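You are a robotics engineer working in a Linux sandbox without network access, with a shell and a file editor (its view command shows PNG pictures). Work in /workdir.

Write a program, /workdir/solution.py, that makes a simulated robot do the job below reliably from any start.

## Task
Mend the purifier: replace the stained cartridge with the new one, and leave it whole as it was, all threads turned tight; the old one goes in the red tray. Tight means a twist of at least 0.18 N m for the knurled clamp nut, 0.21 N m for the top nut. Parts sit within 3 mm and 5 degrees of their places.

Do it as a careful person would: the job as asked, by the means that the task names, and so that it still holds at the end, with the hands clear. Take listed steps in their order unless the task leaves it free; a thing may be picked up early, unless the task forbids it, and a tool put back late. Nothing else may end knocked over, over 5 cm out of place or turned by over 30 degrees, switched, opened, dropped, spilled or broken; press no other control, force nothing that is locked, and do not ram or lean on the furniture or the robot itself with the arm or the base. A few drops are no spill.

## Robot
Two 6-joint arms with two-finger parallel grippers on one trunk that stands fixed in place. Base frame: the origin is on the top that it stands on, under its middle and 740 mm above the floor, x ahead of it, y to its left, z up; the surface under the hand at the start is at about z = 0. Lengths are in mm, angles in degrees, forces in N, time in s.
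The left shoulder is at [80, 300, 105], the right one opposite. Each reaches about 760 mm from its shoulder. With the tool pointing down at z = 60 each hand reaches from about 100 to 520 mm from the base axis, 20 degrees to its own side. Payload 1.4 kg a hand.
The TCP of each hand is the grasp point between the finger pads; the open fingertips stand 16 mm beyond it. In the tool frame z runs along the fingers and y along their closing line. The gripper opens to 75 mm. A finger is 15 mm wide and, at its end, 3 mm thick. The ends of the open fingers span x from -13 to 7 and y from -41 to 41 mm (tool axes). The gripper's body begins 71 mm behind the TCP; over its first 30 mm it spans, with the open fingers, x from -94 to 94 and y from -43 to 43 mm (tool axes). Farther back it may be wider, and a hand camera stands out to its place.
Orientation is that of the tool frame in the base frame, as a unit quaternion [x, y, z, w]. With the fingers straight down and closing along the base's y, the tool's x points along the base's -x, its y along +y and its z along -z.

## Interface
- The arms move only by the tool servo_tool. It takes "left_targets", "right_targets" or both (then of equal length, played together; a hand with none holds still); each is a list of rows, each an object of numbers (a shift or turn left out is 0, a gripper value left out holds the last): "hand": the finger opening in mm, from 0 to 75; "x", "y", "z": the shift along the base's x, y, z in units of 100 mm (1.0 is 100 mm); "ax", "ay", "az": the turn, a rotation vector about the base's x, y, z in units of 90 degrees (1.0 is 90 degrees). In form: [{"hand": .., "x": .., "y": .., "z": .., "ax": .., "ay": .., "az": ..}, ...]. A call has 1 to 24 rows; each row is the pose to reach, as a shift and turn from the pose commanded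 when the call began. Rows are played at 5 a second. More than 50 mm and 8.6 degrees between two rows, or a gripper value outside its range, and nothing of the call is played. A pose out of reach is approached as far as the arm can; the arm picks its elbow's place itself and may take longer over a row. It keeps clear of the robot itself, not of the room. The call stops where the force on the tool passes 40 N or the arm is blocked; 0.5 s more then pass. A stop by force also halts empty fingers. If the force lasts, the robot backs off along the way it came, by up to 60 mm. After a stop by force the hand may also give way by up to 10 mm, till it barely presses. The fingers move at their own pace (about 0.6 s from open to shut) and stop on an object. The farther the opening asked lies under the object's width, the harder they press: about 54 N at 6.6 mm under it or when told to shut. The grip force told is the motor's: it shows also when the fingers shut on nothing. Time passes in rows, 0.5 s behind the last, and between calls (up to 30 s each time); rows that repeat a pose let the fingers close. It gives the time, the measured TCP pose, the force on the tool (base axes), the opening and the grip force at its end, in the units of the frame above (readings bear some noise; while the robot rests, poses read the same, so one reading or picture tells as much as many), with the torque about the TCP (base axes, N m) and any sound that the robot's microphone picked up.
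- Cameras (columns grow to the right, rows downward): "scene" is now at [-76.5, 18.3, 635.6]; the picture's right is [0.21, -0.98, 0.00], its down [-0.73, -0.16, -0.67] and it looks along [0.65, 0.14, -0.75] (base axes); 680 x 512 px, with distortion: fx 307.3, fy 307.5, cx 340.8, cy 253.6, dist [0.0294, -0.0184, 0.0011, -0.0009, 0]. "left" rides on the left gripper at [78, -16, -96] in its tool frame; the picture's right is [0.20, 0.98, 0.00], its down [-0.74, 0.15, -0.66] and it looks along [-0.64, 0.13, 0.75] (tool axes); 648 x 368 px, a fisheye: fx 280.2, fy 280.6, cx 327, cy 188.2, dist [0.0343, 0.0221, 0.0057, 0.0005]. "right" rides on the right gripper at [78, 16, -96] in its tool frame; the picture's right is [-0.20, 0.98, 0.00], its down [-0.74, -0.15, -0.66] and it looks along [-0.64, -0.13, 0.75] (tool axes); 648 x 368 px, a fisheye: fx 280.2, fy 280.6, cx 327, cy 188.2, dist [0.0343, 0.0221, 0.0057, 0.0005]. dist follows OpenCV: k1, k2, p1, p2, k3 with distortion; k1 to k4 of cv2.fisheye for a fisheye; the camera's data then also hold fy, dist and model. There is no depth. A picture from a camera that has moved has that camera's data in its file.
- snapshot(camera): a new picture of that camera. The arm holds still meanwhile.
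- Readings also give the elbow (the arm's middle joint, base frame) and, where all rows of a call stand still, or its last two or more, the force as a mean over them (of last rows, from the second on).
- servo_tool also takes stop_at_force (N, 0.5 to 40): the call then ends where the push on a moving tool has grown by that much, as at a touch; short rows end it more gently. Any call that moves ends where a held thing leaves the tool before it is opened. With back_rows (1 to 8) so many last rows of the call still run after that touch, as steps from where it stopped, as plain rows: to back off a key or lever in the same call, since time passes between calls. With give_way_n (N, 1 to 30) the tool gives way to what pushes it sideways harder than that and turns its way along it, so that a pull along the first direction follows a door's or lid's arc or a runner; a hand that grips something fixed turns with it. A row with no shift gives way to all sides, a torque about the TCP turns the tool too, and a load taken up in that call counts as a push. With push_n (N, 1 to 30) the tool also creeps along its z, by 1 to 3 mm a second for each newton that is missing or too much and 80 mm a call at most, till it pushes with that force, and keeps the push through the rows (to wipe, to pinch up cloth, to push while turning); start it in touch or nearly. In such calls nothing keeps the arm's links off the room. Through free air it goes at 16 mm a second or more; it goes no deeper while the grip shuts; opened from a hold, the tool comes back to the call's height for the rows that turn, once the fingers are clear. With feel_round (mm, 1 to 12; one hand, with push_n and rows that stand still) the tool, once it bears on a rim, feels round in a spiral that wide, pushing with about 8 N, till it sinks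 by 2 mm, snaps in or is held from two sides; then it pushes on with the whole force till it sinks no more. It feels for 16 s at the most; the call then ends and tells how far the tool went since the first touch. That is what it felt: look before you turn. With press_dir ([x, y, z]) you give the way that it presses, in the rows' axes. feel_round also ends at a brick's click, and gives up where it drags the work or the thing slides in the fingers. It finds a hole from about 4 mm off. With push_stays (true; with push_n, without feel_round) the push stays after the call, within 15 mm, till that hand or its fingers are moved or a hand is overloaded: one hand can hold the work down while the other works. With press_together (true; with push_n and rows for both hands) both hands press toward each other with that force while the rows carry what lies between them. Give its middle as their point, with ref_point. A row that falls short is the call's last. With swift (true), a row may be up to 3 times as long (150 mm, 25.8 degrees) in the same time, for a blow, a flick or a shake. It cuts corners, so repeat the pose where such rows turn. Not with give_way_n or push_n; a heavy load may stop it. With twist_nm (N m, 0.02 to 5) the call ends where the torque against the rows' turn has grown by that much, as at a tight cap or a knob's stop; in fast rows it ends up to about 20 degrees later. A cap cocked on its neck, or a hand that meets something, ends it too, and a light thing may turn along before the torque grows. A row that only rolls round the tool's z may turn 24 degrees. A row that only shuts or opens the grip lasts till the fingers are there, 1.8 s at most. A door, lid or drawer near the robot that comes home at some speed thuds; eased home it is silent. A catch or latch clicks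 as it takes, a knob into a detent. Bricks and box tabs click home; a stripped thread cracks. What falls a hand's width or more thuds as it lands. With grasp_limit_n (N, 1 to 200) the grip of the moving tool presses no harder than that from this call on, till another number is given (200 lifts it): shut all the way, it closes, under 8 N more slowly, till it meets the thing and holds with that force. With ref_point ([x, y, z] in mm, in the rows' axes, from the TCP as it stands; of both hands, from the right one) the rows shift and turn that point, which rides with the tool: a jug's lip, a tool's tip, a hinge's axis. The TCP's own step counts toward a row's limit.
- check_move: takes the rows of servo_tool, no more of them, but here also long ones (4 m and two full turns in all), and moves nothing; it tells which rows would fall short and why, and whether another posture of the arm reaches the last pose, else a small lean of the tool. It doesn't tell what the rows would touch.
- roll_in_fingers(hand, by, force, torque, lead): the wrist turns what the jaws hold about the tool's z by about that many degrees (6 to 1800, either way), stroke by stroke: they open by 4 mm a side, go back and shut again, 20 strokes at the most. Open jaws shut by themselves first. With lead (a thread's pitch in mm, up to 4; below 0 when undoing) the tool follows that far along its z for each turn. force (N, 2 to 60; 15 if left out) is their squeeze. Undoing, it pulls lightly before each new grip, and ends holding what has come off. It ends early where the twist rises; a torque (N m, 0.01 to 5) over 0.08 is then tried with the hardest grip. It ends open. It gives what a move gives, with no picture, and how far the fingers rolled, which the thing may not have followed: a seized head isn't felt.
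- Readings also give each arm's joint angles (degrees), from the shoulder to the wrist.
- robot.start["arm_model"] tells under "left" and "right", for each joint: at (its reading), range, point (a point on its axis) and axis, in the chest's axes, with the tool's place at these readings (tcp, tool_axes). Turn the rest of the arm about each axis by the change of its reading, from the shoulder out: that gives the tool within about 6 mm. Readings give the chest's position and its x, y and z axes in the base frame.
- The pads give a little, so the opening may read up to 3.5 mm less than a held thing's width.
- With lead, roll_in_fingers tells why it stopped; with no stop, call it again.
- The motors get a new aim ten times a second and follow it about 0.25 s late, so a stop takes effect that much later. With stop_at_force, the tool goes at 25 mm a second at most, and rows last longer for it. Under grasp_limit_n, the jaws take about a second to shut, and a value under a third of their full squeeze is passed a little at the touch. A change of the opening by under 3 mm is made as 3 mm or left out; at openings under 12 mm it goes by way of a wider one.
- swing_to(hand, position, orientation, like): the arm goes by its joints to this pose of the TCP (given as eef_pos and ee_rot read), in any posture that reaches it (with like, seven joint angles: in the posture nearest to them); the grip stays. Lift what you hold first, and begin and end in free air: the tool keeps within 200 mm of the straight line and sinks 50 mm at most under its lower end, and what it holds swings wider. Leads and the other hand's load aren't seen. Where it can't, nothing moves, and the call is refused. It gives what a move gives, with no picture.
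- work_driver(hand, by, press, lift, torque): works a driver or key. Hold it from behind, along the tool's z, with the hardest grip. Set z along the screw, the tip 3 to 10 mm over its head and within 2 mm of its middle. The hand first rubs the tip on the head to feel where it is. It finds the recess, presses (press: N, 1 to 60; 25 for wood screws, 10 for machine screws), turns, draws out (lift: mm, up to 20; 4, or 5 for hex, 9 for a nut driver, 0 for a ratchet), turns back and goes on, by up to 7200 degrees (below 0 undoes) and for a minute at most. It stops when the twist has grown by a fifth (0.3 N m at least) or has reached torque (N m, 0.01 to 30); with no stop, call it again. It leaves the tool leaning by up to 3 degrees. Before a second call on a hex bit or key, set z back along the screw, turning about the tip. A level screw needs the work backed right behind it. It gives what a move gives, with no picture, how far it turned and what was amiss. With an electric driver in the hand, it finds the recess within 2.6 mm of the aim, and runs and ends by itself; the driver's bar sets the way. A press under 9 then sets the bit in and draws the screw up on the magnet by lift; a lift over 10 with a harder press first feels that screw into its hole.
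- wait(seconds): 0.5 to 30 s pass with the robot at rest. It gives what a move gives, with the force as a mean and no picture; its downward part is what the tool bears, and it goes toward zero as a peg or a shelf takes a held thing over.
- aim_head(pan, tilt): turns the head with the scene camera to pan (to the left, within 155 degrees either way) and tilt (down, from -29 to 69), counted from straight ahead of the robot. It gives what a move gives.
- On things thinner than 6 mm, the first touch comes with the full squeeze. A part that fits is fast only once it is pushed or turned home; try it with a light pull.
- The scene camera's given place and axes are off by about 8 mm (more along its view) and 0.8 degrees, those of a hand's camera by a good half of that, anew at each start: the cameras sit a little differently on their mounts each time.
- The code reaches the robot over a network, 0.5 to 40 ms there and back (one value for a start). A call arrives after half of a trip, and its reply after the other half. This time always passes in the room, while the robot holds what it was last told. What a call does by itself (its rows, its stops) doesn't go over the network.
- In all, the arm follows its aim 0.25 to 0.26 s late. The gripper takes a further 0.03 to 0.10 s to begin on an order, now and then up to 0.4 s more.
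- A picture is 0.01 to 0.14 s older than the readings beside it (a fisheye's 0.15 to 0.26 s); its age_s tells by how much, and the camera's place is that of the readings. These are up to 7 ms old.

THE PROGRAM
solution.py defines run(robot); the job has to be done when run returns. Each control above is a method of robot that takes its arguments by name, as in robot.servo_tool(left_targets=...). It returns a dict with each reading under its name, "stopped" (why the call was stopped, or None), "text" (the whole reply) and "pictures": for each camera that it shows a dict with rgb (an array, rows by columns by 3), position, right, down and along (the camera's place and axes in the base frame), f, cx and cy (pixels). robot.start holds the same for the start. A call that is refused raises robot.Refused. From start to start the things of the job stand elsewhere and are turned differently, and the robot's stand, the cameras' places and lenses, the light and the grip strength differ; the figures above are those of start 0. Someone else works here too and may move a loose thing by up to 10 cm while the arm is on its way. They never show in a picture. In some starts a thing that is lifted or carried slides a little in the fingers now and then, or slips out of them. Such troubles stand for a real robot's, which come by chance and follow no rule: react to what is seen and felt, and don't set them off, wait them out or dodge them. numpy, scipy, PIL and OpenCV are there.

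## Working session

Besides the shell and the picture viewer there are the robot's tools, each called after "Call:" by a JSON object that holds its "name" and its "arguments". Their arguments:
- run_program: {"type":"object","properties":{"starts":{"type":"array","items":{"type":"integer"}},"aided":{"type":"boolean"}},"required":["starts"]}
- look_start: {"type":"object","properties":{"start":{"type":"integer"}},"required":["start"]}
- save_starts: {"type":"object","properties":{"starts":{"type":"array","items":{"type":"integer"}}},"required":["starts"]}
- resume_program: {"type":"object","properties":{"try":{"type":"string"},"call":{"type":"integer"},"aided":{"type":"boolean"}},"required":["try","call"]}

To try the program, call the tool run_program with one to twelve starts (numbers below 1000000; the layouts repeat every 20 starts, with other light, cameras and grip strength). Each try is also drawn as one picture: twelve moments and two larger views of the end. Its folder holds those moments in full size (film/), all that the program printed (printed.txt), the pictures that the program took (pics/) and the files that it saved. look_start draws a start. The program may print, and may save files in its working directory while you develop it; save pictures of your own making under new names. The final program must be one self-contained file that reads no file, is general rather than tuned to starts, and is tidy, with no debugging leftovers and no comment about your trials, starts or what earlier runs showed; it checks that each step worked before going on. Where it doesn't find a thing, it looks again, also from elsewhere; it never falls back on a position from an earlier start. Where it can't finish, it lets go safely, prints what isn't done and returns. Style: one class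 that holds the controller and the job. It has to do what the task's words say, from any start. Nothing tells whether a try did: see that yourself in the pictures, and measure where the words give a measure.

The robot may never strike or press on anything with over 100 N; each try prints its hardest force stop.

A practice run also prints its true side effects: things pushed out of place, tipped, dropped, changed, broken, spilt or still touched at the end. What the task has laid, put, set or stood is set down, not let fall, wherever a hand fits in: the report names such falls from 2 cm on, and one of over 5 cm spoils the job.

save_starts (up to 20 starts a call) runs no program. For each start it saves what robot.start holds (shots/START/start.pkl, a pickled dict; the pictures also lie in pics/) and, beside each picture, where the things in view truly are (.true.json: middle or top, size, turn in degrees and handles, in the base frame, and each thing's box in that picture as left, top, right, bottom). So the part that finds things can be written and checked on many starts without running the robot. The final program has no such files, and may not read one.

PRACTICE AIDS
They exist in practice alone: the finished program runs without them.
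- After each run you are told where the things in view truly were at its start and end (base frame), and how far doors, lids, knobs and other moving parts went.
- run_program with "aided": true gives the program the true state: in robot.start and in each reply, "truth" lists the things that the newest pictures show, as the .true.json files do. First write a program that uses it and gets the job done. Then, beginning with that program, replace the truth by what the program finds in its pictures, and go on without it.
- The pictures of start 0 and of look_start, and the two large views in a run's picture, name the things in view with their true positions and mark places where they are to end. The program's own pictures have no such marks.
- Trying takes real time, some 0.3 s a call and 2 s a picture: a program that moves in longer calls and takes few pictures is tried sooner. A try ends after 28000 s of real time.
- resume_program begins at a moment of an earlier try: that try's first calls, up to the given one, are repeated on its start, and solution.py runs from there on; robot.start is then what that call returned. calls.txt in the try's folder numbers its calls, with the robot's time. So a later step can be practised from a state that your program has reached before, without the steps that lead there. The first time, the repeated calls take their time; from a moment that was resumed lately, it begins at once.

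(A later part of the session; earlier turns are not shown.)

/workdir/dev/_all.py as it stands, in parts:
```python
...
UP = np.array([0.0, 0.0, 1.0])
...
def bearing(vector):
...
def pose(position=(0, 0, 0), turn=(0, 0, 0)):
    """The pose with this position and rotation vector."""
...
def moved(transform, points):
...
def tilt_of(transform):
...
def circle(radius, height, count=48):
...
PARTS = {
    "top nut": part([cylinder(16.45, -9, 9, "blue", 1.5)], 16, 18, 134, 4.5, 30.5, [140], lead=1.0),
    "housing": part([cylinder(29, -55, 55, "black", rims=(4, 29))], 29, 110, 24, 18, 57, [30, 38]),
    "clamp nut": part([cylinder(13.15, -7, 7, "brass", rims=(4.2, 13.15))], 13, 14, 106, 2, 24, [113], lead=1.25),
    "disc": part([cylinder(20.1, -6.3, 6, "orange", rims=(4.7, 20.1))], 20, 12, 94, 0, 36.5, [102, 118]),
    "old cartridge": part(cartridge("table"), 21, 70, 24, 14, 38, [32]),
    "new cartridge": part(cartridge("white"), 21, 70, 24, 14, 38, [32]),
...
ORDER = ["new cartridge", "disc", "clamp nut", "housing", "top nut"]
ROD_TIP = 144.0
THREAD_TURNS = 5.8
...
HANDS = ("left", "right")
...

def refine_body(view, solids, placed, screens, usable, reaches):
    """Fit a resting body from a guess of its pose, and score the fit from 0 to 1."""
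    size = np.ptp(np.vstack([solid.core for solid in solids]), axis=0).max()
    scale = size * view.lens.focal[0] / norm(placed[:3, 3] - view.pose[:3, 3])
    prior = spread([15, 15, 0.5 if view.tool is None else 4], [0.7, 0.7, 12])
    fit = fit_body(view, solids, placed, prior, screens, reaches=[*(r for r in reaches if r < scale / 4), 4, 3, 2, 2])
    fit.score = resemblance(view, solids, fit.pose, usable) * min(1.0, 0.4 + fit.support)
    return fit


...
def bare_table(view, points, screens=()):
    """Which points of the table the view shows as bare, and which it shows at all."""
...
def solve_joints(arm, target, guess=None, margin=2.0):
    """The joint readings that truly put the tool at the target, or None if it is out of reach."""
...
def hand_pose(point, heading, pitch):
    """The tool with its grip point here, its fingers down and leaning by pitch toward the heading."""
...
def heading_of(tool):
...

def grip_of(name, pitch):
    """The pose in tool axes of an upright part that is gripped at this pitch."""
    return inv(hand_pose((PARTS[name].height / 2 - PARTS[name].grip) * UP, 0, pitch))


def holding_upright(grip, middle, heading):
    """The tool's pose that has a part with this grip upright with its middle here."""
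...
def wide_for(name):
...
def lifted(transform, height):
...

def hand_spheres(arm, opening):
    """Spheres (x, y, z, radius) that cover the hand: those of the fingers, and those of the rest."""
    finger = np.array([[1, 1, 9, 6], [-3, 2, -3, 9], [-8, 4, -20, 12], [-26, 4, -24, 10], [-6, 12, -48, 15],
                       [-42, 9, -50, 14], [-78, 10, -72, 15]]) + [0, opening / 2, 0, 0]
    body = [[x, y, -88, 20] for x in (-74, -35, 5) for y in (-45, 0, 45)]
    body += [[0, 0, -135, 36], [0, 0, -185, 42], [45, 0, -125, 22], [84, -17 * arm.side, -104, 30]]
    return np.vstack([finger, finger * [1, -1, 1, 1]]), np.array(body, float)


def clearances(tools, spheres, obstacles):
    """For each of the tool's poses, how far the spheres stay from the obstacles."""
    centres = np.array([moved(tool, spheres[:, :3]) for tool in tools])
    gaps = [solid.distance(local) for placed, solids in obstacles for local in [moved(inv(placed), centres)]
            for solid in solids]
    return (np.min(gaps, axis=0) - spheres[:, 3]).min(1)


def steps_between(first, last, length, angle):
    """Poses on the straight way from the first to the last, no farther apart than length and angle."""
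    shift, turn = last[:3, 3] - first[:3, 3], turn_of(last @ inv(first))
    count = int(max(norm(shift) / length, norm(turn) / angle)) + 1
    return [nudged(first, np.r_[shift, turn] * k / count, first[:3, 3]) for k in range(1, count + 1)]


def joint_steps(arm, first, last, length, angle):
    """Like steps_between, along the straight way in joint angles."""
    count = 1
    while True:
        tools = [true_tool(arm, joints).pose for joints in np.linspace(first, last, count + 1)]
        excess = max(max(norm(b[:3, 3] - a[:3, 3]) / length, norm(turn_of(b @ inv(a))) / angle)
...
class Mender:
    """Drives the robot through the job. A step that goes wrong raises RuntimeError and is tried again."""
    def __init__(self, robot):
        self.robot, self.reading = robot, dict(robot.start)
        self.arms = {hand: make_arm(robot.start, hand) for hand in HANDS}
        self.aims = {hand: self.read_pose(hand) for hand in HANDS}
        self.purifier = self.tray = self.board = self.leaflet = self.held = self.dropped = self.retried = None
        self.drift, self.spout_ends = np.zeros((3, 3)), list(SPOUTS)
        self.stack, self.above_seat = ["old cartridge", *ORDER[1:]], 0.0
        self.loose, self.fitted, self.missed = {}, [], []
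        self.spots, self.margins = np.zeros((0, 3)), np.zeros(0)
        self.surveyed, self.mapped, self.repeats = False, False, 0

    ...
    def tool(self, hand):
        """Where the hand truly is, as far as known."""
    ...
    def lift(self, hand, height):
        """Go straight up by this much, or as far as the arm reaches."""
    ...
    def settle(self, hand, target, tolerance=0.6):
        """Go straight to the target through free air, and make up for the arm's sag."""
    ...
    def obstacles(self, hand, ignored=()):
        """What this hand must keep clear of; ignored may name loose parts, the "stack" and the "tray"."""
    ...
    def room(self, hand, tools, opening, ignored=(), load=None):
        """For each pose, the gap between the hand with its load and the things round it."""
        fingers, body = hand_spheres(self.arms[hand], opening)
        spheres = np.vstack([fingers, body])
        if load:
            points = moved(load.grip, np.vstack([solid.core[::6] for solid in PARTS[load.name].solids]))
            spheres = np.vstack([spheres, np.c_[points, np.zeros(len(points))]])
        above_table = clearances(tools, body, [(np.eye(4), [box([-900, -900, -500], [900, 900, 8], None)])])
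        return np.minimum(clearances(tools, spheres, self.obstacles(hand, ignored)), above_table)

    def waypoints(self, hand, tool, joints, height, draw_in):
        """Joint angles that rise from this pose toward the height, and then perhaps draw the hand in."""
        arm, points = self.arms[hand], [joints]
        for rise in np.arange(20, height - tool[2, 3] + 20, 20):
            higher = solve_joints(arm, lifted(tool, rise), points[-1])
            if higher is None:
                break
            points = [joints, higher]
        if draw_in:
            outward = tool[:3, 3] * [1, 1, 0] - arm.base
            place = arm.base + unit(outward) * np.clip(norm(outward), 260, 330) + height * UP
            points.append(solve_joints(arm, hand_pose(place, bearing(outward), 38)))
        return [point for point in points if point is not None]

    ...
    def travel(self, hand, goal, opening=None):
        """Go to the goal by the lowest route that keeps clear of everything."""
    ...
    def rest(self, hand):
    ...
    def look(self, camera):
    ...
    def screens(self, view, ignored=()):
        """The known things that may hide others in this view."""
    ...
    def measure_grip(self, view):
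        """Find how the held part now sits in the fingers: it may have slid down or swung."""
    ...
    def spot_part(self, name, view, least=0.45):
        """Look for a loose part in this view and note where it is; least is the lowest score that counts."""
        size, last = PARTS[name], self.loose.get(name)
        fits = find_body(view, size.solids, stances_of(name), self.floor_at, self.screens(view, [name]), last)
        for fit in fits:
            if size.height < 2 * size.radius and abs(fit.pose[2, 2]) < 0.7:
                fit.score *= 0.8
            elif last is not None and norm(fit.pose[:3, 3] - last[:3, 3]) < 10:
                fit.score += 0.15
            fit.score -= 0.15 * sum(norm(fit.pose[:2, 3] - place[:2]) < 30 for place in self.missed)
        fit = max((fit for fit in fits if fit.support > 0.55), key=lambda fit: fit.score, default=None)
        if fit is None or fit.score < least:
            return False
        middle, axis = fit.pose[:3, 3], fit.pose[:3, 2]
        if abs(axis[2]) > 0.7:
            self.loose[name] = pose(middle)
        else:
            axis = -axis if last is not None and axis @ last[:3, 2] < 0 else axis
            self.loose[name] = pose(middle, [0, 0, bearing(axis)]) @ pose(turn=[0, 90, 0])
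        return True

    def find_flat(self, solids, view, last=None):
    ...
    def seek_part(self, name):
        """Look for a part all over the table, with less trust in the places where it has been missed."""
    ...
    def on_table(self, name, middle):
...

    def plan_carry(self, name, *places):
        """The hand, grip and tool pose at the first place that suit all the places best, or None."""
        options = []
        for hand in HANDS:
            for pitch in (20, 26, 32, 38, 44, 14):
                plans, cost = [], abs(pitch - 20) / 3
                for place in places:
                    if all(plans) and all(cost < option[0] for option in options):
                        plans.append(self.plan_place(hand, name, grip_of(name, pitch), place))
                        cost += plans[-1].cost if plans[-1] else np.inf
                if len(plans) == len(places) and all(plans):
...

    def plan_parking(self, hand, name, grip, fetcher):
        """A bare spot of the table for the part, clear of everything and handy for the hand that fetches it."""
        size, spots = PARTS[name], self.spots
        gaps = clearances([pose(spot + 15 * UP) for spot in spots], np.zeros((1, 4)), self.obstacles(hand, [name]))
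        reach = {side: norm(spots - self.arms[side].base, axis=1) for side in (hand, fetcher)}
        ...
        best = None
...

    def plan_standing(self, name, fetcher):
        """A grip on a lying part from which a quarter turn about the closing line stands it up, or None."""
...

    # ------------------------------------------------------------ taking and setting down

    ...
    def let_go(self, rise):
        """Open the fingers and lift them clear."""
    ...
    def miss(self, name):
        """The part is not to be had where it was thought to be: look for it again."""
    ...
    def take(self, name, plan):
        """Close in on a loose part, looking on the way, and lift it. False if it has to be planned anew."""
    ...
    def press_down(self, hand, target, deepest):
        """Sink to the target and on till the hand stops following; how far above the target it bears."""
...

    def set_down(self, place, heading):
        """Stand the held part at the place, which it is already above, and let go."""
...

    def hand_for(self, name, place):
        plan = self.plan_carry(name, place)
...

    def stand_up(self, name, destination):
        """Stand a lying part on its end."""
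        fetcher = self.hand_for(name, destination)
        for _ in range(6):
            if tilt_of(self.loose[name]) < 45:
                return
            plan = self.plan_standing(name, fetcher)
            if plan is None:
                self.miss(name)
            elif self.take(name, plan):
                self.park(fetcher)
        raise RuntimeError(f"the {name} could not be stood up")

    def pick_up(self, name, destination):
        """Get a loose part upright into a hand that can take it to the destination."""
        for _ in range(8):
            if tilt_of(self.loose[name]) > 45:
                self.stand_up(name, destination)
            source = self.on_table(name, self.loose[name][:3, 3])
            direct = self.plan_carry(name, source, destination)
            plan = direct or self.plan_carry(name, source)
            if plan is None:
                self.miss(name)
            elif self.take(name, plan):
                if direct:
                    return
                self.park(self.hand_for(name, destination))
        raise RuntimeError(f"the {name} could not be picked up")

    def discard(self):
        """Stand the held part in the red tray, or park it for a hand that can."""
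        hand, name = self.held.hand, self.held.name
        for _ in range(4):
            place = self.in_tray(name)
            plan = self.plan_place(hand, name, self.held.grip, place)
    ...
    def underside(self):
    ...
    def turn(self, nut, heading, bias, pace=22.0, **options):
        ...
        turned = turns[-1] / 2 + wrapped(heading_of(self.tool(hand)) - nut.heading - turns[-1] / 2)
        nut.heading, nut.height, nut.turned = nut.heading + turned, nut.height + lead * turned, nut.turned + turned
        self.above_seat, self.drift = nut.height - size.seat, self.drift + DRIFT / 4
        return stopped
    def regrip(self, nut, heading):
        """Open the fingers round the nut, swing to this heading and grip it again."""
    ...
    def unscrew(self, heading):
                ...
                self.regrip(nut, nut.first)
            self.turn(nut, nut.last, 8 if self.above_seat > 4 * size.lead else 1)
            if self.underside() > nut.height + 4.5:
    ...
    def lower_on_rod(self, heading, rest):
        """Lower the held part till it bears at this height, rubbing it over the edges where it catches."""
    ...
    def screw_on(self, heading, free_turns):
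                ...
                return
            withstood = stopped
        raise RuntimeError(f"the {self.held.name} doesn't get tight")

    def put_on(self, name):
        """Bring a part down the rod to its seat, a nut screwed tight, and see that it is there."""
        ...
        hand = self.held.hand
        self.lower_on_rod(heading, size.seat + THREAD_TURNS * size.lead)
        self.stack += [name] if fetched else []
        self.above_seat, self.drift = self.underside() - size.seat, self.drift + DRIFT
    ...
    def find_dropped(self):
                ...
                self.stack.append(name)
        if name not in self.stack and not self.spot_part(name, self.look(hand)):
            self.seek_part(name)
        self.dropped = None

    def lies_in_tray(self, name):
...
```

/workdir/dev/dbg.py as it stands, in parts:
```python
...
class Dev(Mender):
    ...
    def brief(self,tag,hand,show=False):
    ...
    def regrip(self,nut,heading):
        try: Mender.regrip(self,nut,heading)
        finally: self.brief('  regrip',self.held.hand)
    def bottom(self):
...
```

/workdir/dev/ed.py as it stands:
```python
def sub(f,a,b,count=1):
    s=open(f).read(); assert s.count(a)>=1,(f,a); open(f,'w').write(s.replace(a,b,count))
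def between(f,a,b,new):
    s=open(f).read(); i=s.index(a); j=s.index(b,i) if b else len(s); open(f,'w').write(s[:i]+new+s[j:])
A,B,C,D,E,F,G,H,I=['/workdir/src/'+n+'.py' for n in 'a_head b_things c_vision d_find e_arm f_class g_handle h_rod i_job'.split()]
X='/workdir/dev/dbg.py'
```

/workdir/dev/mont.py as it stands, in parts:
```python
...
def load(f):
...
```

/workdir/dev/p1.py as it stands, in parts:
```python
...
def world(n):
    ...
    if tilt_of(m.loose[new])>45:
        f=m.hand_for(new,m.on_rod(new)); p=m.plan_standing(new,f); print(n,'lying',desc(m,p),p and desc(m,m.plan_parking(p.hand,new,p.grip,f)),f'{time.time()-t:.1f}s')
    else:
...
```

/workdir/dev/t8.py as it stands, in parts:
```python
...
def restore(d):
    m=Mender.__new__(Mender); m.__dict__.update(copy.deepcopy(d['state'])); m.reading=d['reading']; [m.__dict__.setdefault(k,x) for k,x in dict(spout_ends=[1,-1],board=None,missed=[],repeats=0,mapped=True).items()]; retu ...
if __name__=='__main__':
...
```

```bash
cd /workdir/runs; ls -d */ | tr '\n' ' ' | cut -c1-1500; echo; for f in $(grep -l "slipped" 01[4-9]_*/log.txt 02*/log.txt); do echo == $f; grep -B3 -A3 "SETBACK.*slipped" $f | cut -c1-200; done | head -120
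```

```text
002_start1/ 003_start18/ 004_start0/ 005_start8/ 006_start0/ 007_start0/ 008_start0/ 009_start0/ 010_start0/ 011_start0/ 011_start11/ 012_start0/ 012_start1/ 012_start4/ 012_start6/ 013_start1/ 014_start1/ 015_start1/ 016_start0/ 016_start1/ 016_start11/ 016_start13/ 016_start16/ 016_start4/ 016_start6/ 016_start9/ 017_start22/ 017_start23/ 017_start24/ 017_start25/ 017_start27/ 017_start28/ 017_start30/ 017_start32/ 017_start33/ 017_start34/ 017_start35/ 017_start39/ 018_start39/ 019_start39/ 020_start32/ 021_start41/ 021_start43/ 021_start44/ 021_start48/ 021_start50/ 021_start52/ 021_start53/ 021_start54/ 021_start55/ 021_start57/ 021_start58/ 021_start59/ 022_start41/ 022_start43/ 022_start44/ 022_start48/ 022_start50/ 022_start52/ 022_start53/ 022_start54/ 022_start55/ 022_start57/ 022_start58/ 022_start59/ 023_start16/ 

== 017_start24/log.txt
[242 t373]   shut [-234.9  119.3    3.8] hd -39.8 F [-1.0, 0.1, -0.7] T [0.02, -0.02, -0.01] w 38.8
[244 t374]   grip disc True [ 0.7  0.3 -0.1] [ 0.1  0.3 -0. ] s0.92 n82 w 38.8
[245 t377]   ! servo_tool stopped in row 5 (left hand): the held thing left the tool; the commanded pose is now the measured one {'heard': 'thud'}
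[245 t377] SETBACK RuntimeError('the disc slipped out of the fingers') ['step:1539', 'put_on:1480', 'bring_over_rod:1429', 'travel:1645', 'travel:858', 'play:1626', 'play:749', 'check_hold:758']
[245 t377] checkpoint stack ['new cartridge'] held None fitted 1 wall 780
[247 t378]   spot disc False   ['0.12/0.38']
[248 t381]   travel left [268.4 336.7 196.3] hd 10 pitch 16 miss [ 0.6  1.3 -1.7] w 74.9
== 017_start39/log.txt
[81 t143]   before shut housing [ -0.5   0.9 115.9] hd -60.0 F [0.1, 0.6, -1.1] T [-0.03, -0.05, -0.01] w 74.5
[82 t144]   shut [-0.5  1.1 23.8] hd -60.1 F [-1.0, -0.7, 1.4] T [-0.01, -0.02, -0.01] w 57.1
[83 t146]   ! servo_tool stopped in row 6 (left hand): the held thing left the tool; the commanded pose is now the measured one {}
[83 t146] SETBACK RuntimeError('the housing slipped out of the fingers') ['step:1535', 'pull_off:1407', 'slide:762', 'play:1626', 'play:749', 'check_hold:758']
[83 t146] checkpoint stack ['clamp nut'] held None fitted 0 wall 349
[85 t147]   sight left 0 [0. 0. 0.] [-0.  0.  0.] s0.25 n85 drift [0. 0.] -0.0
[85 t147]   on rod housing True 0.1 s0.49 n95
== 022_start41/log.txt
[214 t379]   before shut new cartridge [-107.3  103.5   59.1] hd -268.2 F [-0.7, 0.7, 0.2] T [0.03, 0.03, -0.04] w 64.4
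[215 t381]   shut [-107.2  103.     3.1] hd -268.4 F [-1.1, -0.5, -0.2] T [0.03, 0.02, 0.02] w 40.2
[216 t382]   ! servo_tool stopped in row 5 (right hand): the held thing left the tool; the commanded pose is now the measured one {}
[216 t382] SETBACK RuntimeError('the new cartridge slipped out of the fingers') ['step:1627', 'put_on:1566', 'bring_over_rod:1501', 'pick_up:1378', 'take:1303', 'lift:791', 'slide:784', 'play:1720', '
[216 t382] checkpoint stack [] held None fitted 0 wall 901
[218 t384]   spot new cartridge True [184.5  74.7  22.8] [0.8 0.6 0. ] ['0.89/0.93', '0.89/0.93', '0.88/0.93', '0.88/0.93', '0.09/0.12']
[218 t384] checkpoint stack [] held None fitted 0 wall 904
== 022_start57/log.txt
[167 t305]   regrip [  0.5   0.4 113.4] hd -106.1 F [-0.3, -0.6, -0.1] T [0.09, 0.08, 0.01] w 23.0
[168 t307]   turn 2320 h114.6 (8,) None [ -0.6  -0.3 121.8] hd 54.3 F [1.5, -0.9, 0.9] T [0.01, 0.03, 0.02] w 23.0
[170 t312]   ! servo_tool stopped in row 5 (left hand): the held thing left the tool; the commanded pose is now the measured one {}
[170 t312] SETBACK RuntimeError('the clamp nut slipped out of the fingers') ['step:1623', 'pull_off:1488', 'slide:784', 'play:1720', 'play:771', 'check_hold:780']
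[170 t312] checkpoint stack ['disc'] held None fitted 0 wall 800
[172 t313]   sight left 235 [0.2 0.1 0.1] [-0.   0.1  0. ] s0.73 n235 drift [-0.5 -0.2] -0.4
[172 t313]   on rod clamp nut True 7.49 s0.75 n60
== 022_start58/log.txt
[366 t572]   shut [-66.3 453.8   0.6] hd 66.3 F [-1.5, -0.8, 1.2] T [-0.02, 0.04, 0.03] w 24.5
[368 t573]   grip clamp nut True [ 3.6  0.3 -0.5] [-0.1  0.2  0. ] s0.81 n48 w 24.5
[369 t575]   ! servo_tool stopped in row 4 (left hand): the held thing left the tool; the commanded pose is now the measured one {}
[369 t575] SETBACK RuntimeError('the clamp nut slipped out of the fingers') ['step:1627', 'put_on:1566', 'bring_over_rod:1510', 'travel:1739', 'travel:889', 'play:1720', 'play:771', 'check_hold:780']
[369 t575] checkpoint stack ['disc'] held None fitted 2 wall 1386
[371 t576]   spot clamp nut True [239.  483.8   7.5] [0. 0. 1.] ['0.85/0.90', '0.64/0.39', '0.61/0.35']
[371 t576] checkpoint stack ['disc'] held None fitted 2 wall 1389
```

```bash
cd /workdir/runs; grep -n "checkpoint\|SETBACK\|GATE" 022_start58/log.txt | cut -c1-170; cat /workdir/dev/r3.py
```

```text
1:[0 t0] checkpoint stack ['top nut'] held None fitted 0 wall 0
12:[30 t30] checkpoint stack ['top nut'] held None fitted 0 wall 60
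48:[69 t122] checkpoint stack ['housing'] held top nut fitted 0 wall 334
52:[78 t136] checkpoint stack ['housing'] held None fitted 0 wall 367
59:[89 t150] checkpoint stack ['clamp nut'] held housing fitted 0 wall 401
81:[144 t248] SETBACK RuntimeError('the left hand was stopped') ['step:1617', 'park:1344', 'set_down:1320', 'settle:800']
82:[144 t248] checkpoint stack ['clamp nut'] held housing fitted 0 wall 667
95:[174 t292] checkpoint stack ['clamp nut'] held None fitted 0 wall 766
131:[215 t387] checkpoint stack ['disc'] held clamp nut fitted 0 wall 1016
135:[224 t402] checkpoint stack ['disc'] held None fitted 0 wall 1048
142:[236 t417] checkpoint stack ['old cartridge'] held disc fitted 0 wall 1073
146:[245 t431] checkpoint stack ['old cartridge'] held None fitted 0 wall 1099
154:[258 t448] checkpoint stack [] held old cartridge fitted 0 wall 1127
160:[267 t462] checkpoint stack [] held None fitted 0 wall 1158
208:[319 t514]   GATE new cartridge 24.0 calls 31 [-1.4 -0.5 23.2]
211:[322 t517] checkpoint stack ['new cartridge'] held None fitted 1 wall 1279
240:[353 t555]   GATE disc 94.0 calls 13 [-0.1 -0.1 93.7]
243:[356 t558] checkpoint stack ['disc'] held None fitted 2 wall 1356
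251:[369 t575] SETBACK RuntimeError('the clamp nut slipped out of the fingers') ['step:1627', 'put_on:1566', 'bring_over_rod:1510', 'travel:1739', 'travel:889', 'play:172
252:[369 t575] checkpoint stack ['disc'] held None fitted 2 wall 1386
254:[371 t576] checkpoint stack ['disc'] held None fitted 2 wall 1389
283:[400 t610]   GATE clamp nut 113.25 calls 13 [  1.    0.3 105.6]
309:[426 t688] SETBACK AttributeError("'NoneType' object has no attribute 'hand'") ['step:1627', 'put_on:1572', 'screw_on:1553', 'regrip:1716']
def run(robot):
    m=make(robot); hand=m.held.hand; heading=heading_of(m.tool(hand)); R=pose(turn=[0,0,heading])
    m.take_aim(); ledge=m.underside(); size=PARTS[m.held.name]
    def at(x,y,z): return pose(moved(R,[x,y,0]))@m.on_axis(z,heading)
    for phi in range(0,360,40):
        x,y=5*np.cos(np.radians(phi)),5*np.sin(np.radians(phi))
        m.play(hand,[at(0,0,ledge-3),at(0,0,ledge+4),at(0,0,ledge+4),at(x,y,ledge+4),at(x,y,ledge+4),at(x,y,ledge),at(x,y,ledge-3),at(x,y,ledge-6),at(0,0,ledge-6)],touching=True)
        b=m.bottom(); rubs=0
        while m.underside()>ledge-2 and rubs<8:
            m.rub(heading,heading+180+112.5*rubs); rubs+=1
            h=m.underside(); m.play(hand,[at(0,0,h-3.5),at(0,0,h-7)],touching=True)
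        m.take_aim()
        print(phi,b,'rubs',rubs,m.bottom(),'tilt',round(tilt_of(m.tool(hand)@m.held.grip),1))
```

```bash
cd /workdir/runs; awk -F'[[ ]' '$2>=155 && $2<=215' 022_start57/log.txt | cut -c1-190
```

```text
[155 t271]   regrip [  0.4   0.4 110.8] hd -105.9 F [0.1, -0.5, 0.4] T [0.11, 0.21, 0.01] w 23.4
[156 t274]   turn 1357 h111.2 (1,) None [  0.3  -0.3 111.5] hd 53.7 F [-1.3, 0.3, -0.4] T [0.02, 0.01, -0.03] w 23.0
[157 t277]   regrip [  0.1  -0.1 111.2] hd -105.8 F [-1.4, 0.5, -0.1] T [0.04, 0.06, -0.01] w 24.8
[158 t279]   turn 1517 h111.8 (8,) None [ -0.4  -0.8 112.6] hd 54.0 F [-0.5, 1.2, -4.6] T [-0.09, 0.01, 0.0] w 24.8
[159 t282]   regrip [  0.5   0.7 110.8] hd -105.8 F [-1.7, -0.7, -0.2] T [0.03, -0.08, 0.02] w 23.4
[160 t285]   turn 1678 h112.4 (8,) None [ -0.8  -1.1 112.3] hd 54.5 F [-1.4, 1.5, -6.1] T [-0.28, -0.37, -0.02] w 23.0
[161 t288]   regrip [  0.2   0.6 112.9] hd -105.7 F [0.3, 0.2, 0.0] T [-0.01, -0.03, 0.01] w 24.8
[162 t290]   turn 1839 h112.9 (8,) None [ -0.7  -0.8 114.1] hd 54.8 F [-2.3, 0.7, -5.8] T [-0.21, -0.33, 0.02] w 24.8
[163 t294]   regrip [  0.3   0.2 113. ] hd -105.7 F [-0.5, -0.5, 0.0] T [0.12, 0.26, 0.01] w 23.4
[164 t296]   turn 1999 h113.5 (8,) None [ -1.   -1.2 114.5] hd 54.3 F [0.1, 0.0, -2.9] T [-0.34, -0.18, -0.02] w 23.0
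[165 t299]   regrip [  0.5   0.  114.5] hd -106.2 F [0.8, -0.3, -1.0] T [0.02, 0.03, 0.02] w 24.8
[166 t302]   turn 2159 h114.0 (8,) None [  0.1  -0.1 115.8] hd 54.2 F [-1.1, 2.3, -4.8] T [-0.11, -0.01, 0.0] w 24.8
[167 t305]   regrip [  0.5   0.4 113.4] hd -106.1 F [-0.3, -0.6, -0.1] T [0.09, 0.08, 0.01] w 23.0
[168 t307]   turn 2320 h114.6 (8,) None [ -0.6  -0.3 121.8] hd 54.3 F [1.5, -0.9, 0.9] T [0.01, 0.03, 0.02] w 23.0
[170 t312]   ! servo_tool stopped in row 5 (left hand): the held thing left the tool; the commanded pose is now the measured one {}
[170 t312] SETBACK RuntimeError('the clamp nut slipped out of the fingers') ['step:1623', 'pull_off:1488', 'slide:784', 'play:1720', 'play:771', 'check_hold:780']
[170 t312] checkpoint stack ['disc'] held None fitted 0 wall 800
[172 t313]   sight left 235 [0.2 0.1 0.1] [-0.   0.1  0. ] s0.73 n235 drift [-0.5 -0.2] -0.4
[172 t313]   on rod clamp nut True 7.49 s0.75 n60
[172 t313] checkpoint stack ['clamp nut'] held None fitted 0 wall 803
[173 t315]   travel left [343.9 161.2 172.1] hd -26 pitch 20 miss [-0.3  0.1  0.5] w 47.9
[174 t315]   sight left 238 [ 0.1 -0.  -0.1] [-0.  0. -0.] s0.72 n238 drift [-0.1  0. ] 0.0
[174 t315]   on rod clamp nut True 7.18 s0.78 n62
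[176 t316]   sight left 300 [-0.1  0.3 -0.4] [ 0.1 -0.1 -0. ] s0.71 n300 drift [ 0.1 -0.2] 0.0
[179 t320]   before shut clamp nut [ -1.    0.7 126.3] hd -26.2 F [0.3, -0.8, 0.4] T [-0.02, 0.02, 0.01] w 47.9
[180 t321]   shut [ -1.2   0.5 114.2] hd -25.8 F [-0.6, -0.7, -0.3] T [-0.06, 0.03, 0.0] w 23.4
[181 t323]   turn 80 h114.5 (8,) None [ -6.5  -4.9 123. ] hd 53.8 F [-1.7, -0.7, -0.3] T [-0.08, 0.0, 0.0] w 23.4
[184 t327]   grip clamp nut True [ 3.   0.5 -1.3] [-0.1 -0.6  0. ] s0.98 n57 w 23.4
[184 t327] checkpoint stack ['disc'] held clamp nut fitted 0 wall 847
[185 t331]   travel left [413.3 299.5  53.4] hd 0 pitch 19 miss [-0.4  0.5 -1.1] w 23.4
[186 t331]   grip clamp nut True [ 0.5 -0.  -0.3] [ 0.1 -1.1 -0. ] s1.00 n57 w 23.4
[190 t336]   press -1.9 [ 72.9 140.4  -1.9] hd -0.1 F [0.8, 0.2, 2.7] T [0.03, 0.06, -0.01] w 23.4
[192 t338] checkpoint stack ['disc'] held None fitted 0 wall 871
[194 t342]   travel left [343.9 161.  172.1] hd -26 pitch 20 miss [0.3 0.3 0.9] w 62.3
[195 t342]   sight left 188 [3.1 2.7 0.6] [-0.1 -0.2  0. ] s0.65 n188 drift [-2.7 -2.3] 0.1
[199 t346]   sight left 247 [ 0.8  1.2 -0.6] [0.1 0.1 0. ] s0.54 n247 drift [-0.5 -0.7] -0.0
[201 t348]   before shut disc [ -0.4   0.1 105.8] hd -26.3 F [-0.2, -0.3, 0.1] T [0.03, 0.01, 0.01] w 62.3
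[202 t350]   shut [-0.5 -0.2 94.2] hd -26.2 F [0.4, -0.4, -0.2] T [-0.02, -0.01, 0.02] w 36.4
[204 t352]   grip disc True [ 0.7  0.7 -0.4] [ 0.1  0.8 -0. ] s0.88 n73 w 36.4
[204 t352] checkpoint stack ['old cartridge'] held disc fitted 0 wall 898
[205 t358]   travel left [175.3 140.   50.4] hd -8 pitch 21 miss [1.7 0.6 1.1] w 36.4
[206 t358]   grip disc True [-1.  -0.3  0.8] [ 0.  -0.2  0. ] s0.99 n84 w 36.4
[208 t360]   press 3.5 [-163.7  -17.6    3.5] hd -8.3 F [-1.8, -0.1, 5.5] T [0.02, 0.14, 0.03] w 36.4
[210 t363] checkpoint stack ['old cartridge'] held None fitted 0 wall 923
[211 t367]   travel left [340.8 159.3 171.6] hd -41 pitch 26 miss [ 1.6  0.9 -0.1] w 65.2
[212 t367]   sight left 151 [1.3 0.8 0.6] [ 0.3 -0.2 -0. ] s0.64 n151 drift [-0.8 -0.6] 0.1
```

```bash
cd /workdir/dev; cat v1.py v2.py; python v1.py 022_start57 174 176 184 195
```

```text
"v1.py run calls... : raw views, turned upright"
from T import *
ims=[]
for c in sys.argv[2:]:
    d=pickle.load(open(glob.glob(f'/workdir/runs/{sys.argv[1]}')[0]+f'/v{c}.pkl','rb')); im=d['pic']['rgb'][:,:,::-1]
    im=im[::-1,::-1] if d['camera']!='scene' else cv2.resize(im,(489,368)); im=np.pad(im,((0,0),(0,648-im.shape[1]),(0,0))).copy(); cv2.putText(im,c,(5,20),0,.7,(0,255,255),2); ims.append(im)
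while len(ims)%2: ims.append(0*ims[0])
cv2.imwrite('/workdir/pics/a.png',np.vstack([np.hstack(ims[i:i+2]) for i in range(0,len(ims),2)]))
"v2.py run:call... held part as believed before (magenta/green), whole picture"
from t8 import *
ims=[]
for a in sys.argv[1:]:
    r,n=a.split(':'); d=pickle.load(open(f'/workdir/runs/{r}/v{n}.pkl','rb')); m,v=restore(d)
    S=PARTS[m.held.name].solids; A=v.tool@m.held.grip
    im=overlay(v,[(model_edges(v,S,A,[],True),A)],S=2,box=(170,0,500,368)); cv2.putText(im,n,(5,20),0,.7,(0,255,255),2); ims.append(cv2.resize(im,None,fx=.72,fy=.72,interpolation=cv2.INTER_AREA))
while len(ims)%3: ims.append(0*ims[0])
cv2.imwrite('/workdir/pics/a.png',np.vstack([np.hstack(ims[i:i+3]) for i in range(0,len(ims),3)]))
```

View /workdir/pics/a.png

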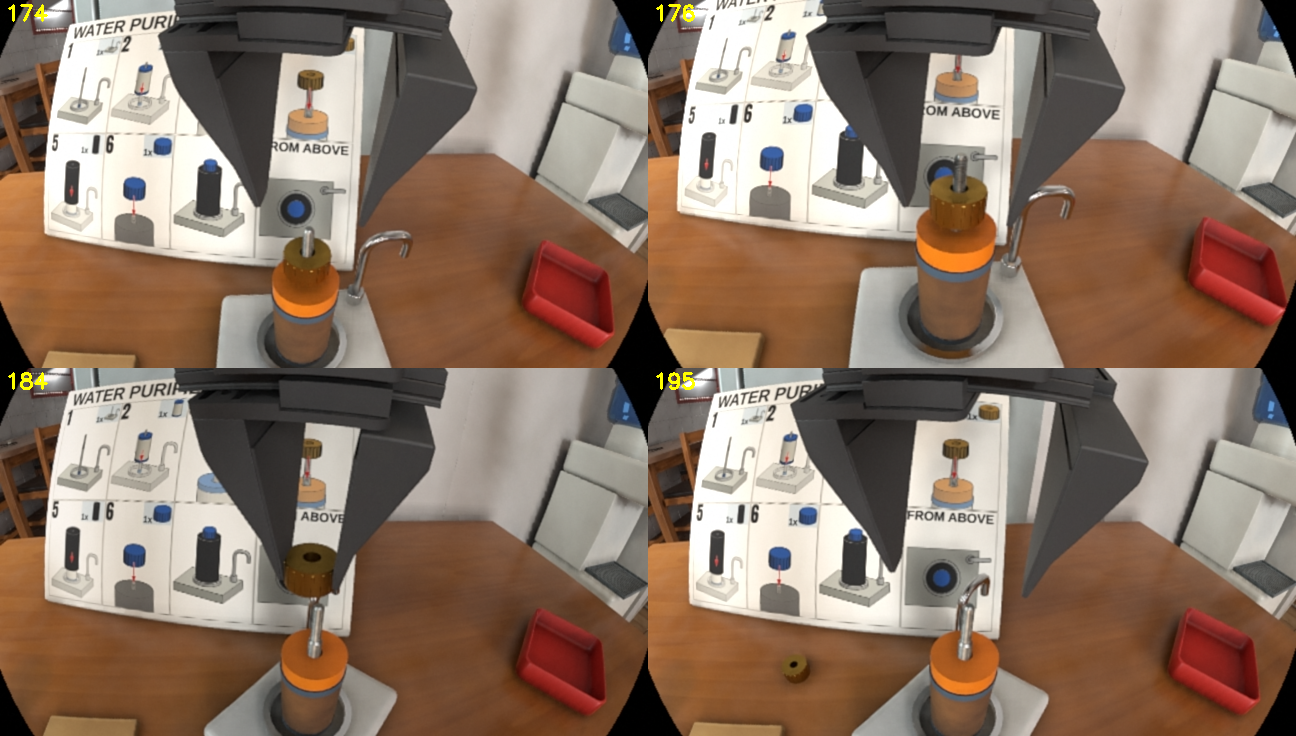

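```bash
cd /workdir; cp -r src src_ctx7a; cd dev; cat > e30.py <<'EOF'
from ed import *
sub(B,'29, 110, 24, 18, 57','29, 110, 24, 30, 57')
sub(B,'21, 70, 24, 14, 38','21, 70, 24, 18, 38',2)
sub(E,'''def grip_of(name, pitch):''','''def pitch_of(tool):
    return np.degrees(np.arctan2(-tool[2, 0], -tool[2, 2]))


def grip_of(name, pitch):''')
between(E,'def hand_spheres','def clearances','''def hand_spheres(arm, opening):
    """Spheres (x, y, z, radius) that cover the hand: those of the fingertips, and those of the rest."""
    finger = np.array([[1, 1, 9, 6], [-3, 2, -3, 9], [-8, 4, -20, 12], [-26, 4, -24, 10], [-6, 12, -48, 15],
                       [-42, 9, -50, 14], [-78, 10, -72, 15]]) + [0, opening / 2, 0, 0]
    fingers = np.stack([finger, finger * [1, -1, 1, 1]], 1).reshape(-1, 4)
    body = [[x, y, -88, 20] for x in (-74, -35, 5) for y in (-45, 0, 45)]
    body += [[0, 0, -135, 36], [0, 0, -185, 42], [45, 0, -125, 22], [84, -17 * arm.side, -104, 30]]
    return fingers[:6], np.vstack([fingers[6:], body])


def headroom(tool, spheres):
    """How far the spheres stay above the table."""
    return np.min(moved(tool, spheres[:, :3])[:, 2] - spheres[:, 3])


def stance_for(arm, name, grip, lying=False):
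    """How to set a part down from this grip, as nearly upright or lying as the table lets the hand come.

    Gives the grip on an upright stand-in for the part and the height of its middle, or None."""
    size, sense = PARTS[name], np.sign(pitch_of(inv(grip)))
    for tilt in range(90, 69, -2) if lying else range(0, 21, 2):
        stand_in = grip @ pose(turn=-sense * tilt * grip[1, :3])
        height = size.radius * np.sin(np.radians(tilt)) + size.height / 2 * np.cos(np.radians(tilt))
        if headroom(lifted(inv(stand_in), height), hand_spheres(arm, wide_for(name))[1]) > 8:
            return Record(grip=stand_in, height=height)
    return None


''')
between(F,'        fingers, body = hand_spheres(self.arms[hand], opening)','    def waypoints','''        tips, rest = hand_spheres(self.arms[hand], opening)
        spheres = np.vstack([tips, rest])
        if load:
            points = moved(load.grip, np.vstack([solid.core[::6] for solid in PARTS[load.name].solids]))
            spheres = np.vstack([spheres, np.c_[points, np.zeros(len(points))]])
        above_table = [3 * (headroom(tool, rest) - 6) for tool in tools]
        return np.minimum(clearances(tools, spheres, self.obstacles(hand, ignored)), above_table)

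''')
sub(F,'''        middle, axis = fit.pose[:3, 3], fit.pose[:3, 2]
        if abs(axis[2]) > 0.7:
            self.loose[name] = pose(middle)
        else:
            axis = -axis if last is not None and axis @ last[:3, 2] < 0 else axis
            self.loose[name] = pose(middle, [0, 0, bearing(axis)]) @ pose(turn=[0, 90, 0])
        return True
''','''        reversed_ends = last is not None and fit.pose[:3, 2] @ last[:3, 2] < 0
        self.loose[name] = at_rest(fit.pose @ pose(turn=[180 * reversed_ends, 0, 0]))
        return True
''')
sub(D,'''def refine_body(''','''def at_rest(placed):
    """The upright or lying pose of a part that is nearest to this one."""
    if abs(placed[2, 2]) > 0.7:
        return pose(placed[:3, 3])
    return pose(placed[:3, 3], [0, 0, bearing(placed[:3, 2])]) @ pose(turn=[0, 90, 0])


def refine_body(''')
EOF
python e30.py; python - <<'EOF'
from T import *
import pickle
from p1 import *
m=world(0)
for name in PARTS:
    for pitch in (20,32,38,44,-38,-52,48,-70):
        out=[]
        for lying in (False,True):
            s=stance_for(m.arms['left'],name,grip_of(name,pitch),lying); out.append(s and (round(pitch_of(inv(s.grip))),round(s.height,1)))
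        print(name,pitch,out,end=' | ')
    print()
EOF
```

```text
top nut 20 [(20, np.float64(9.0)), None] | top nut 32 [(32, np.float64(9.0)), (-42, np.float64(17.9))] | top nut 38 [(38, np.float64(9.0)), (-42, np.float64(17.3))] | top nut 44 [(42, np.float64(9.6)), (-42, np.float64(16.6))] | top nut -38 [(-38, np.float64(9.0)), (44, np.float64(17.1))] | top nut -52 [(-42, np.float64(11.6)), (38, np.float64(16.0))] | top nut 48 [(42, np.float64(10.6)), (-42, np.float64(16.0))] | top nut -70 [None, (20, np.float64(16.0))] | 
housing 20 [(20, np.float64(55.0)), (-56, np.float64(41.4))] | housing 32 [(32, np.float64(55.0)), (-52, np.float64(34.6))] | housing 38 [(38, np.float64(55.0)), (-50, np.float64(30.9))] | housing 44 [(44, np.float64(55.0)), (-46, np.float64(29.0))] | housing -38 [(-38, np.float64(55.0)), (48, np.float64(32.8))] | housing -52 [(-52, np.float64(55.0)), (38, np.float64(29.0))] | housing 48 [(48, np.float64(55.0)), (-42, np.float64(29.0))] | housing -70 [(-70, np.float64(55.0)), (20, np.float64(29.0))] | 
clamp nut 20 [(20, np.float64(7.0)), None] | clamp nut 32 [(32, np.float64(7.0)), (-42, np.float64(14.4))] | clamp nut 38 [(38, np.float64(7.0)), (-40, np.float64(14.2))] | clamp nut 44 [(40, np.float64(7.9)), (-40, np.float64(13.7))] | clamp nut -38 [(-38, np.float64(7.0)), (42, np.float64(14.0))] | clamp nut -52 [(-40, np.float64(9.5)), (38, np.float64(13.0))] | clamp nut 48 [(42, np.float64(8.3)), (-40, np.float64(13.2))] | clamp nut -70 [None, (20, np.float64(13.0))] | 
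disc 20 [(20, np.float64(6.0)), None] | disc 32 [(32, np.float64(6.0)), (-44, np.float64(20.9))] | disc 38 [(38, np.float64(6.0)), (-44, np.float64(20.6))] | disc 44 [(40, np.float64(7.4)), (-44, np.float64(20.2))] | disc -38 [(-38, np.float64(6.0)), (44, np.float64(20.6))] | disc -52 [(-40, np.float64(10.0)), (38, np.float64(20.0))] | disc 48 [(42, np.float64(8.1)), (-42, np.float64(20.0))] | disc -70 [None, (20, np.float64(20.0))] | 
old cartridge 20 [(20, np.float64(35.0)), (-52, np.float64(30.8))] | old cartridge 32 [(32, np.float64(35.0)), (-48, np.float64(26.8))] | old cartridge 38 [(38, np.float64(35.0)), (-46, np.float64(24.5))] | old cartridge 44 [(44, np.float64(35.0)), (-44, np.float64(22.2))] | old cartridge -38 [(-38, np.float64(35.0)), (46, np.float64(24.5))] | old cartridge -52 [(-52, np.float64(35.0)), (38, np.float64(21.0))] | old cartridge 48 [(48, np.float64(35.0)), (-42, np.float64(21.0))] | old cartridge -70 [(-62, np.float64(37.6)), (20, np.float64(21.0))] | 
new cartridge 20 [(20, np.float64(35.0)), (-52, np.float64(30.8))] | new cartridge 32 [(32, np.float64(35.0)), (-48, np.float64(26.8))] | new cartridge 38 [(38, np.float64(35.0)), (-46, np.float64(24.5))] | new cartridge 44 [(44, np.float64(35.0)), (-44, np.float64(22.2))] | new cartridge -38 [(-38, np.float64(35.0)), (46, np.float64(24.5))] | new cartridge -52 [(-52, np.float64(35.0)), (38, np.float64(21.0))] | new cartridge 48 [(48, np.float64(35.0)), (-42, np.float64(21.0))] | new cartridge -70 [(-62, np.float64(37.6)), (20, np.float64(21.0))] | 
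```

```bash
cd /workdir/dev; cat > e31.py <<'EOF'
from ed import *
between(E,'def stance_for','def clearances','''def stand_in(arm, name, grip, lying=False):
    """The grip on an upright stand-in for a part that is to be set down.

    With that on the table, the part is as nearly upright, or lying, as the table lets the hand come."""
    size, sense, spheres = PARTS[name], np.sign(pitch_of(inv(grip))), hand_spheres(arm, wide_for(name))[1]
    standing, level = range(0, 21, 2), range(90, 69, -2)
    for tilt in (*level, *standing) if lying else (*standing, *level):
        height = size.radius * np.sin(np.radians(tilt)) + size.height / 2 * np.cos(np.radians(tilt))
        result = grip @ pose(turn=-sense * tilt * grip[1, :3]) @ pose((size.height / 2 - height) * UP)
        if headroom(lifted(inv(result), size.height / 2), spheres) > 8:
            return result
    return grip


''')
sub(G,'''    def plan_carry(self, name, *places):''','''    def plan_carry(self, name, *places, pitches=(20, 26, 32, 38, 44, 14)):''')
sub(G,'''            for pitch in (20, 26, 32, 38, 44, 14):''','''            for pitch in pitches:''')
sub(G,'''    def plan_parking(self, hand, name, grip, fetcher):''','''    def plan_parking(self, hand, name, grip, fetcher, lying):''')
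sub(G,'''        size, spots = PARTS[name], self.spots
''','''        size, spots, grip = PARTS[name], self.spots, stand_in(self.arms[hand], name, grip, lying)
''')
between(G,'    def plan_standing','    # ------------------------------------------------------------ taking','''    def plan_standing(self, name, fetcher, pitches, lying):
        """A grip on a lying part from which a quarter turn about the closing line stands it up, or None.

        With lying, the part is only to be moved to where there is room for that."""
        size, placed, options = PARTS[name], self.loose[name], []
        for hand, end, pitch in product(HANDS, (1,) if name == self.upside_down else (1, -1), pitches):
            down = end * placed[:3, 2]
            tool = hand_pose(placed[:3, 3] - down * (size.height / 2 - size.grip) + 2 * UP, bearing(down * pitch), pitch)
            joints = solve_joints(self.arms[hand], tool, margin=4)
            if joints is None or solve_joints(self.arms[hand], lifted(tool, 70), joints) is None:
                continue
            gap = self.room(hand, [lifted(tool, rise) for rise in (0, 25, 50)], wide_for(name), [name]).min()
            grip = inv(tool) @ pose(placed[:3, 3], [0, 0, bearing(down)]) @ pose(turn=[0, -90, 0])
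            parking = self.plan_parking(hand, name, grip, fetcher, lying) if gap > 3 else None
            if parking:
                cost = parking.cost + max(0, 30 - gap) ** 2 / 40 + np.abs(joints[4:] - [90, 0]).sum() / 30
                options.append(Record(hand=hand, grip=grip, tool=tool, lying=lying, cost=cost))
        return min(options, key=lambda option: option.cost, default=None)

''')
between(G,'    def set_down','    def hand_for','''    def set_down(self, place, heading, lying=False):
        """Set the held part on the place, which it is already above, and let go."""
        hand, name = self.held.hand, self.held.name
        target = holding_upright(stand_in(self.arms[hand], name, self.held.grip, lying), place.middle, heading)
        self.settle(hand, lifted(target, 7), 1.5)
        if not -9 < self.press_down(hand, target, 12) < 6:
            self.lift(hand, place.rise)
            return False
        self.loose[name] = at_rest(self.tool(hand) @ self.held.grip)
        self.let_go(place.rise)
        return True

    def park(self, fetcher=None, lying=False):
        """Stand or lay the held part on a bare spot of the table."""
        hand, name = self.held.hand, self.held.name
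        for attempt in range(8):
            grip = self.held.grip
            plan = self.plan_parking(hand, name, grip, fetcher or hand, lying)
            plan = plan or self.plan_parking(hand, name, grip, fetcher or hand, lying := not lying)
            if plan is None:
                break
            self.travel(hand, lifted(plan.tool, plan.place.rise))
            view, spot = self.look(hand), plan.place.middle * [1, 1, 0]
            self.measure_grip(view)
            if attempt < 3 and tilt_of(inv(grip) @ self.held.grip) > 6:
                continue
            patch = spot + np.vstack([circle(radius, 0, 24) for radius in (10, 25, 40)])
            bare, seen = bare_table(view, patch, self.screens(view))
            if attempt > 4 or bare.sum() >= 0.85 * seen.sum() - 2:
                if self.set_down(plan.place, heading_of(plan.tool), lying):
                    return
            self.margins = np.minimum(self.margins, norm(self.spots - spot, axis=1) - 20)
        raise RuntimeError(f"there is no room to set the {name} down")

''')
between(G,'    def stand_up','    def discard','''    def stand_up(self, name, destination):
        """Get a loose part to stand; one that is upside down is laid down and stood on its other end."""
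        for _ in range(8):
            if tilt_of(self.loose[name]) > 45:
                plan = self.plan_standing(name, self.hand_for(name, destination), (38, 32, -36, -42, -48), False)
                plan = plan or self.plan_standing(name, self.hand_for(name, destination), (20, 5, -20), True)
            elif name == self.upside_down:
                plan = self.plan_carry(name, self.on_table(name, self.loose[name][:3, 3]), pitches=(38, 32, -38))
            else:
                return
            laying = tilt_of(self.loose[name]) < 45
            if plan is None:
                self.miss(name)
            elif self.take(name, plan):
                self.upside_down = name if laying else None
                self.park(self.hand_for(name, destination), laying or plan.lying)
        raise RuntimeError(f"the {name} could not be stood up")

    def pick_up(self, name, destination):
        """Get a loose part upright into a hand that can take it to the destination."""
        for _ in range(8):
            self.stand_up(name, destination)
            source = self.on_table(name, self.loose[name][:3, 3])
            direct = self.plan_carry(name, source, destination)
            plan = direct or self.plan_carry(name, source)
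            if plan is None:
                self.miss(name)
            elif self.take(name, plan):
                if direct:
                    return
                self.park(self.hand_for(name, destination))
        raise RuntimeError(f"the {name} could not be picked up")

''')
sub(F,'''        self.loose, self.fitted, self.missed = {}, [], []
''','''        self.loose, self.fitted, self.missed, self.tumbled, self.upside_down = {}, [], [], [], None
''')
sub(H,'''8 if self.above_seat > 4 * size.lead else 1)''','''8 if stroke and self.above_seat > 4 * size.lead else 1)''')
sub(H,'''        nut.heading, nut.height, nut.turned = nut.heading + turned, nut.height + lead * turned, nut.turned + turned
''','''        nut.heading, nut.turned = nut.heading + turned, nut.turned + turned
        nut.height = max(nut.height + lead * turned, size.seat - 1.5)
''')
sub(H,'''            withstood = stopped
''','''            withstood = stopped
            if nut.turned < -360 * (THREAD_TURNS + 3):
                break
''')
sub(H,'''        self.lower_on_rod(heading, size.seat + THREAD_TURNS * size.lead)
''','''        self.upside_down = name if fetched and name in self.tumbled else None
        self.lower_on_rod(heading, size.seat + THREAD_TURNS * size.lead)
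        if self.upside_down and size.lead and self.underside() < size.seat + 2.5:
            raise RuntimeError(f"the thread doesn't take the {name}")
        self.upside_down = None
''')
sub(I,'''        if name not in self.stack and not self.spot_part(name, self.look(hand)):
            self.seek_part(name)
        self.dropped = None
''','''        if name not in self.stack:
            self.tumbled += [name] if name in HANDED else []
            if not self.spot_part(name, self.look(hand)):
                self.seek_part(name)
        self.dropped = self.upside_down = None
''')
sub(B,'''ROD_TIP = 144.0''','''# These go on with one end up only.
HANDED = ["clamp nut", "housing", "top nut"]
ROD_TIP = 144.0''')
sub(X,'''        try: Mender.regrip(self,nut,heading)
        finally: self.brief('  regrip',self.held.hand)''','''        Mender.regrip(self,nut,heading); self.brief('  regrip',self.held.hand)''')
sub('/workdir/dev/p1.py','p=m.plan_standing(new,f);','p=m.plan_standing(new,f,(38, 32, -36, -42, -48),False);')
sub('/workdir/dev/p1.py','p.grip,f))','p.grip,f,False))')
sub('/workdir/dev/t8.py','repeats=0,','repeats=0,tumbled=[],upside_down=None,')
EOF
python e31.py; python p1.py
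```

```text
0 direct l at [341. 313.  66.] hd 3 pitch 20 cost 0.0 0.0s
1 lying l at [272. 306.  28.] hd -259 pitch -36 cost 15.6 ? at [155.  47.  55.] hd -54 pitch 54 cost 12.6 1.5s
2 direct l at [327. 277.  66.] hd -5 pitch 20 cost 0.0 0.0s
3 lying l at [382. 273.  26.] hd 3 pitch 32 cost 16.8 ? at [315. 425.  57.] hd -230 pitch -58 cost 16.3 3.4s
4 direct l at [323. 160.  66.] hd -28 pitch 26 cost 0.0 0.3s
5 direct l at [292. 393.  66.] hd 22 pitch 20 cost 1.5 0.0s
6 direct l at [231. 313.  66.] hd 50 pitch 20 cost 5.6 0.1s
7 direct l at [276. 231.  66.] hd 13 pitch 20 cost 3.0 0.5s
8 lying l at [321. 457.  28.] hd -253 pitch -36 cost 7.5 ? at [194.  66.  55.] hd -45 pitch 54 cost 4.9 2.5s
9 direct l at [236. 154.  66.] hd -9 pitch 20 cost 3.0 0.1s
10 direct l at [307. 338.  66.] hd 24 pitch 20 cost 1.5 0.1s
11 direct l at [257. 287.  66.] hd 42 pitch 20 cost 4.5 0.1s
12 lying l at [309. 261.  28.] hd -261 pitch -36 cost 23.5 ? at [332. 164.  55.] hd -27 pitch 54 cost 9.5 3.3s
13 lying l at [347. 186.  26.] hd 2 pitch 38 cost 28.8 ? at [164.  45.  57.] hd 51 pitch -52 cost 23.7 1.6s
14 lying l at [334. 202.  26.] hd 4 pitch 32 cost 17.4 ? at [166.   4.  57.] hd 33 pitch -58 cost 15.8 1.9s
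15 direct l at [283. 159.  66.] hd -32 pitch 20 cost 0.0 0.2s
16 direct l at [239. 144.  66.] hd -26 pitch 20 cost 2.4 0.1s
17 lying l at [409. 374.  26.] hd 52 pitch 38 cost 18.0 ? at [166.   2.  57.] hd 18 pitch -52 cost 14.7 3.5s
18 direct l at [307. 192.  66.] hd -24 pitch 20 cost 0.0 0.3s
19 direct l at [328. 210.  66.] hd -19 pitch 20 cost 0.0 0.1s
```

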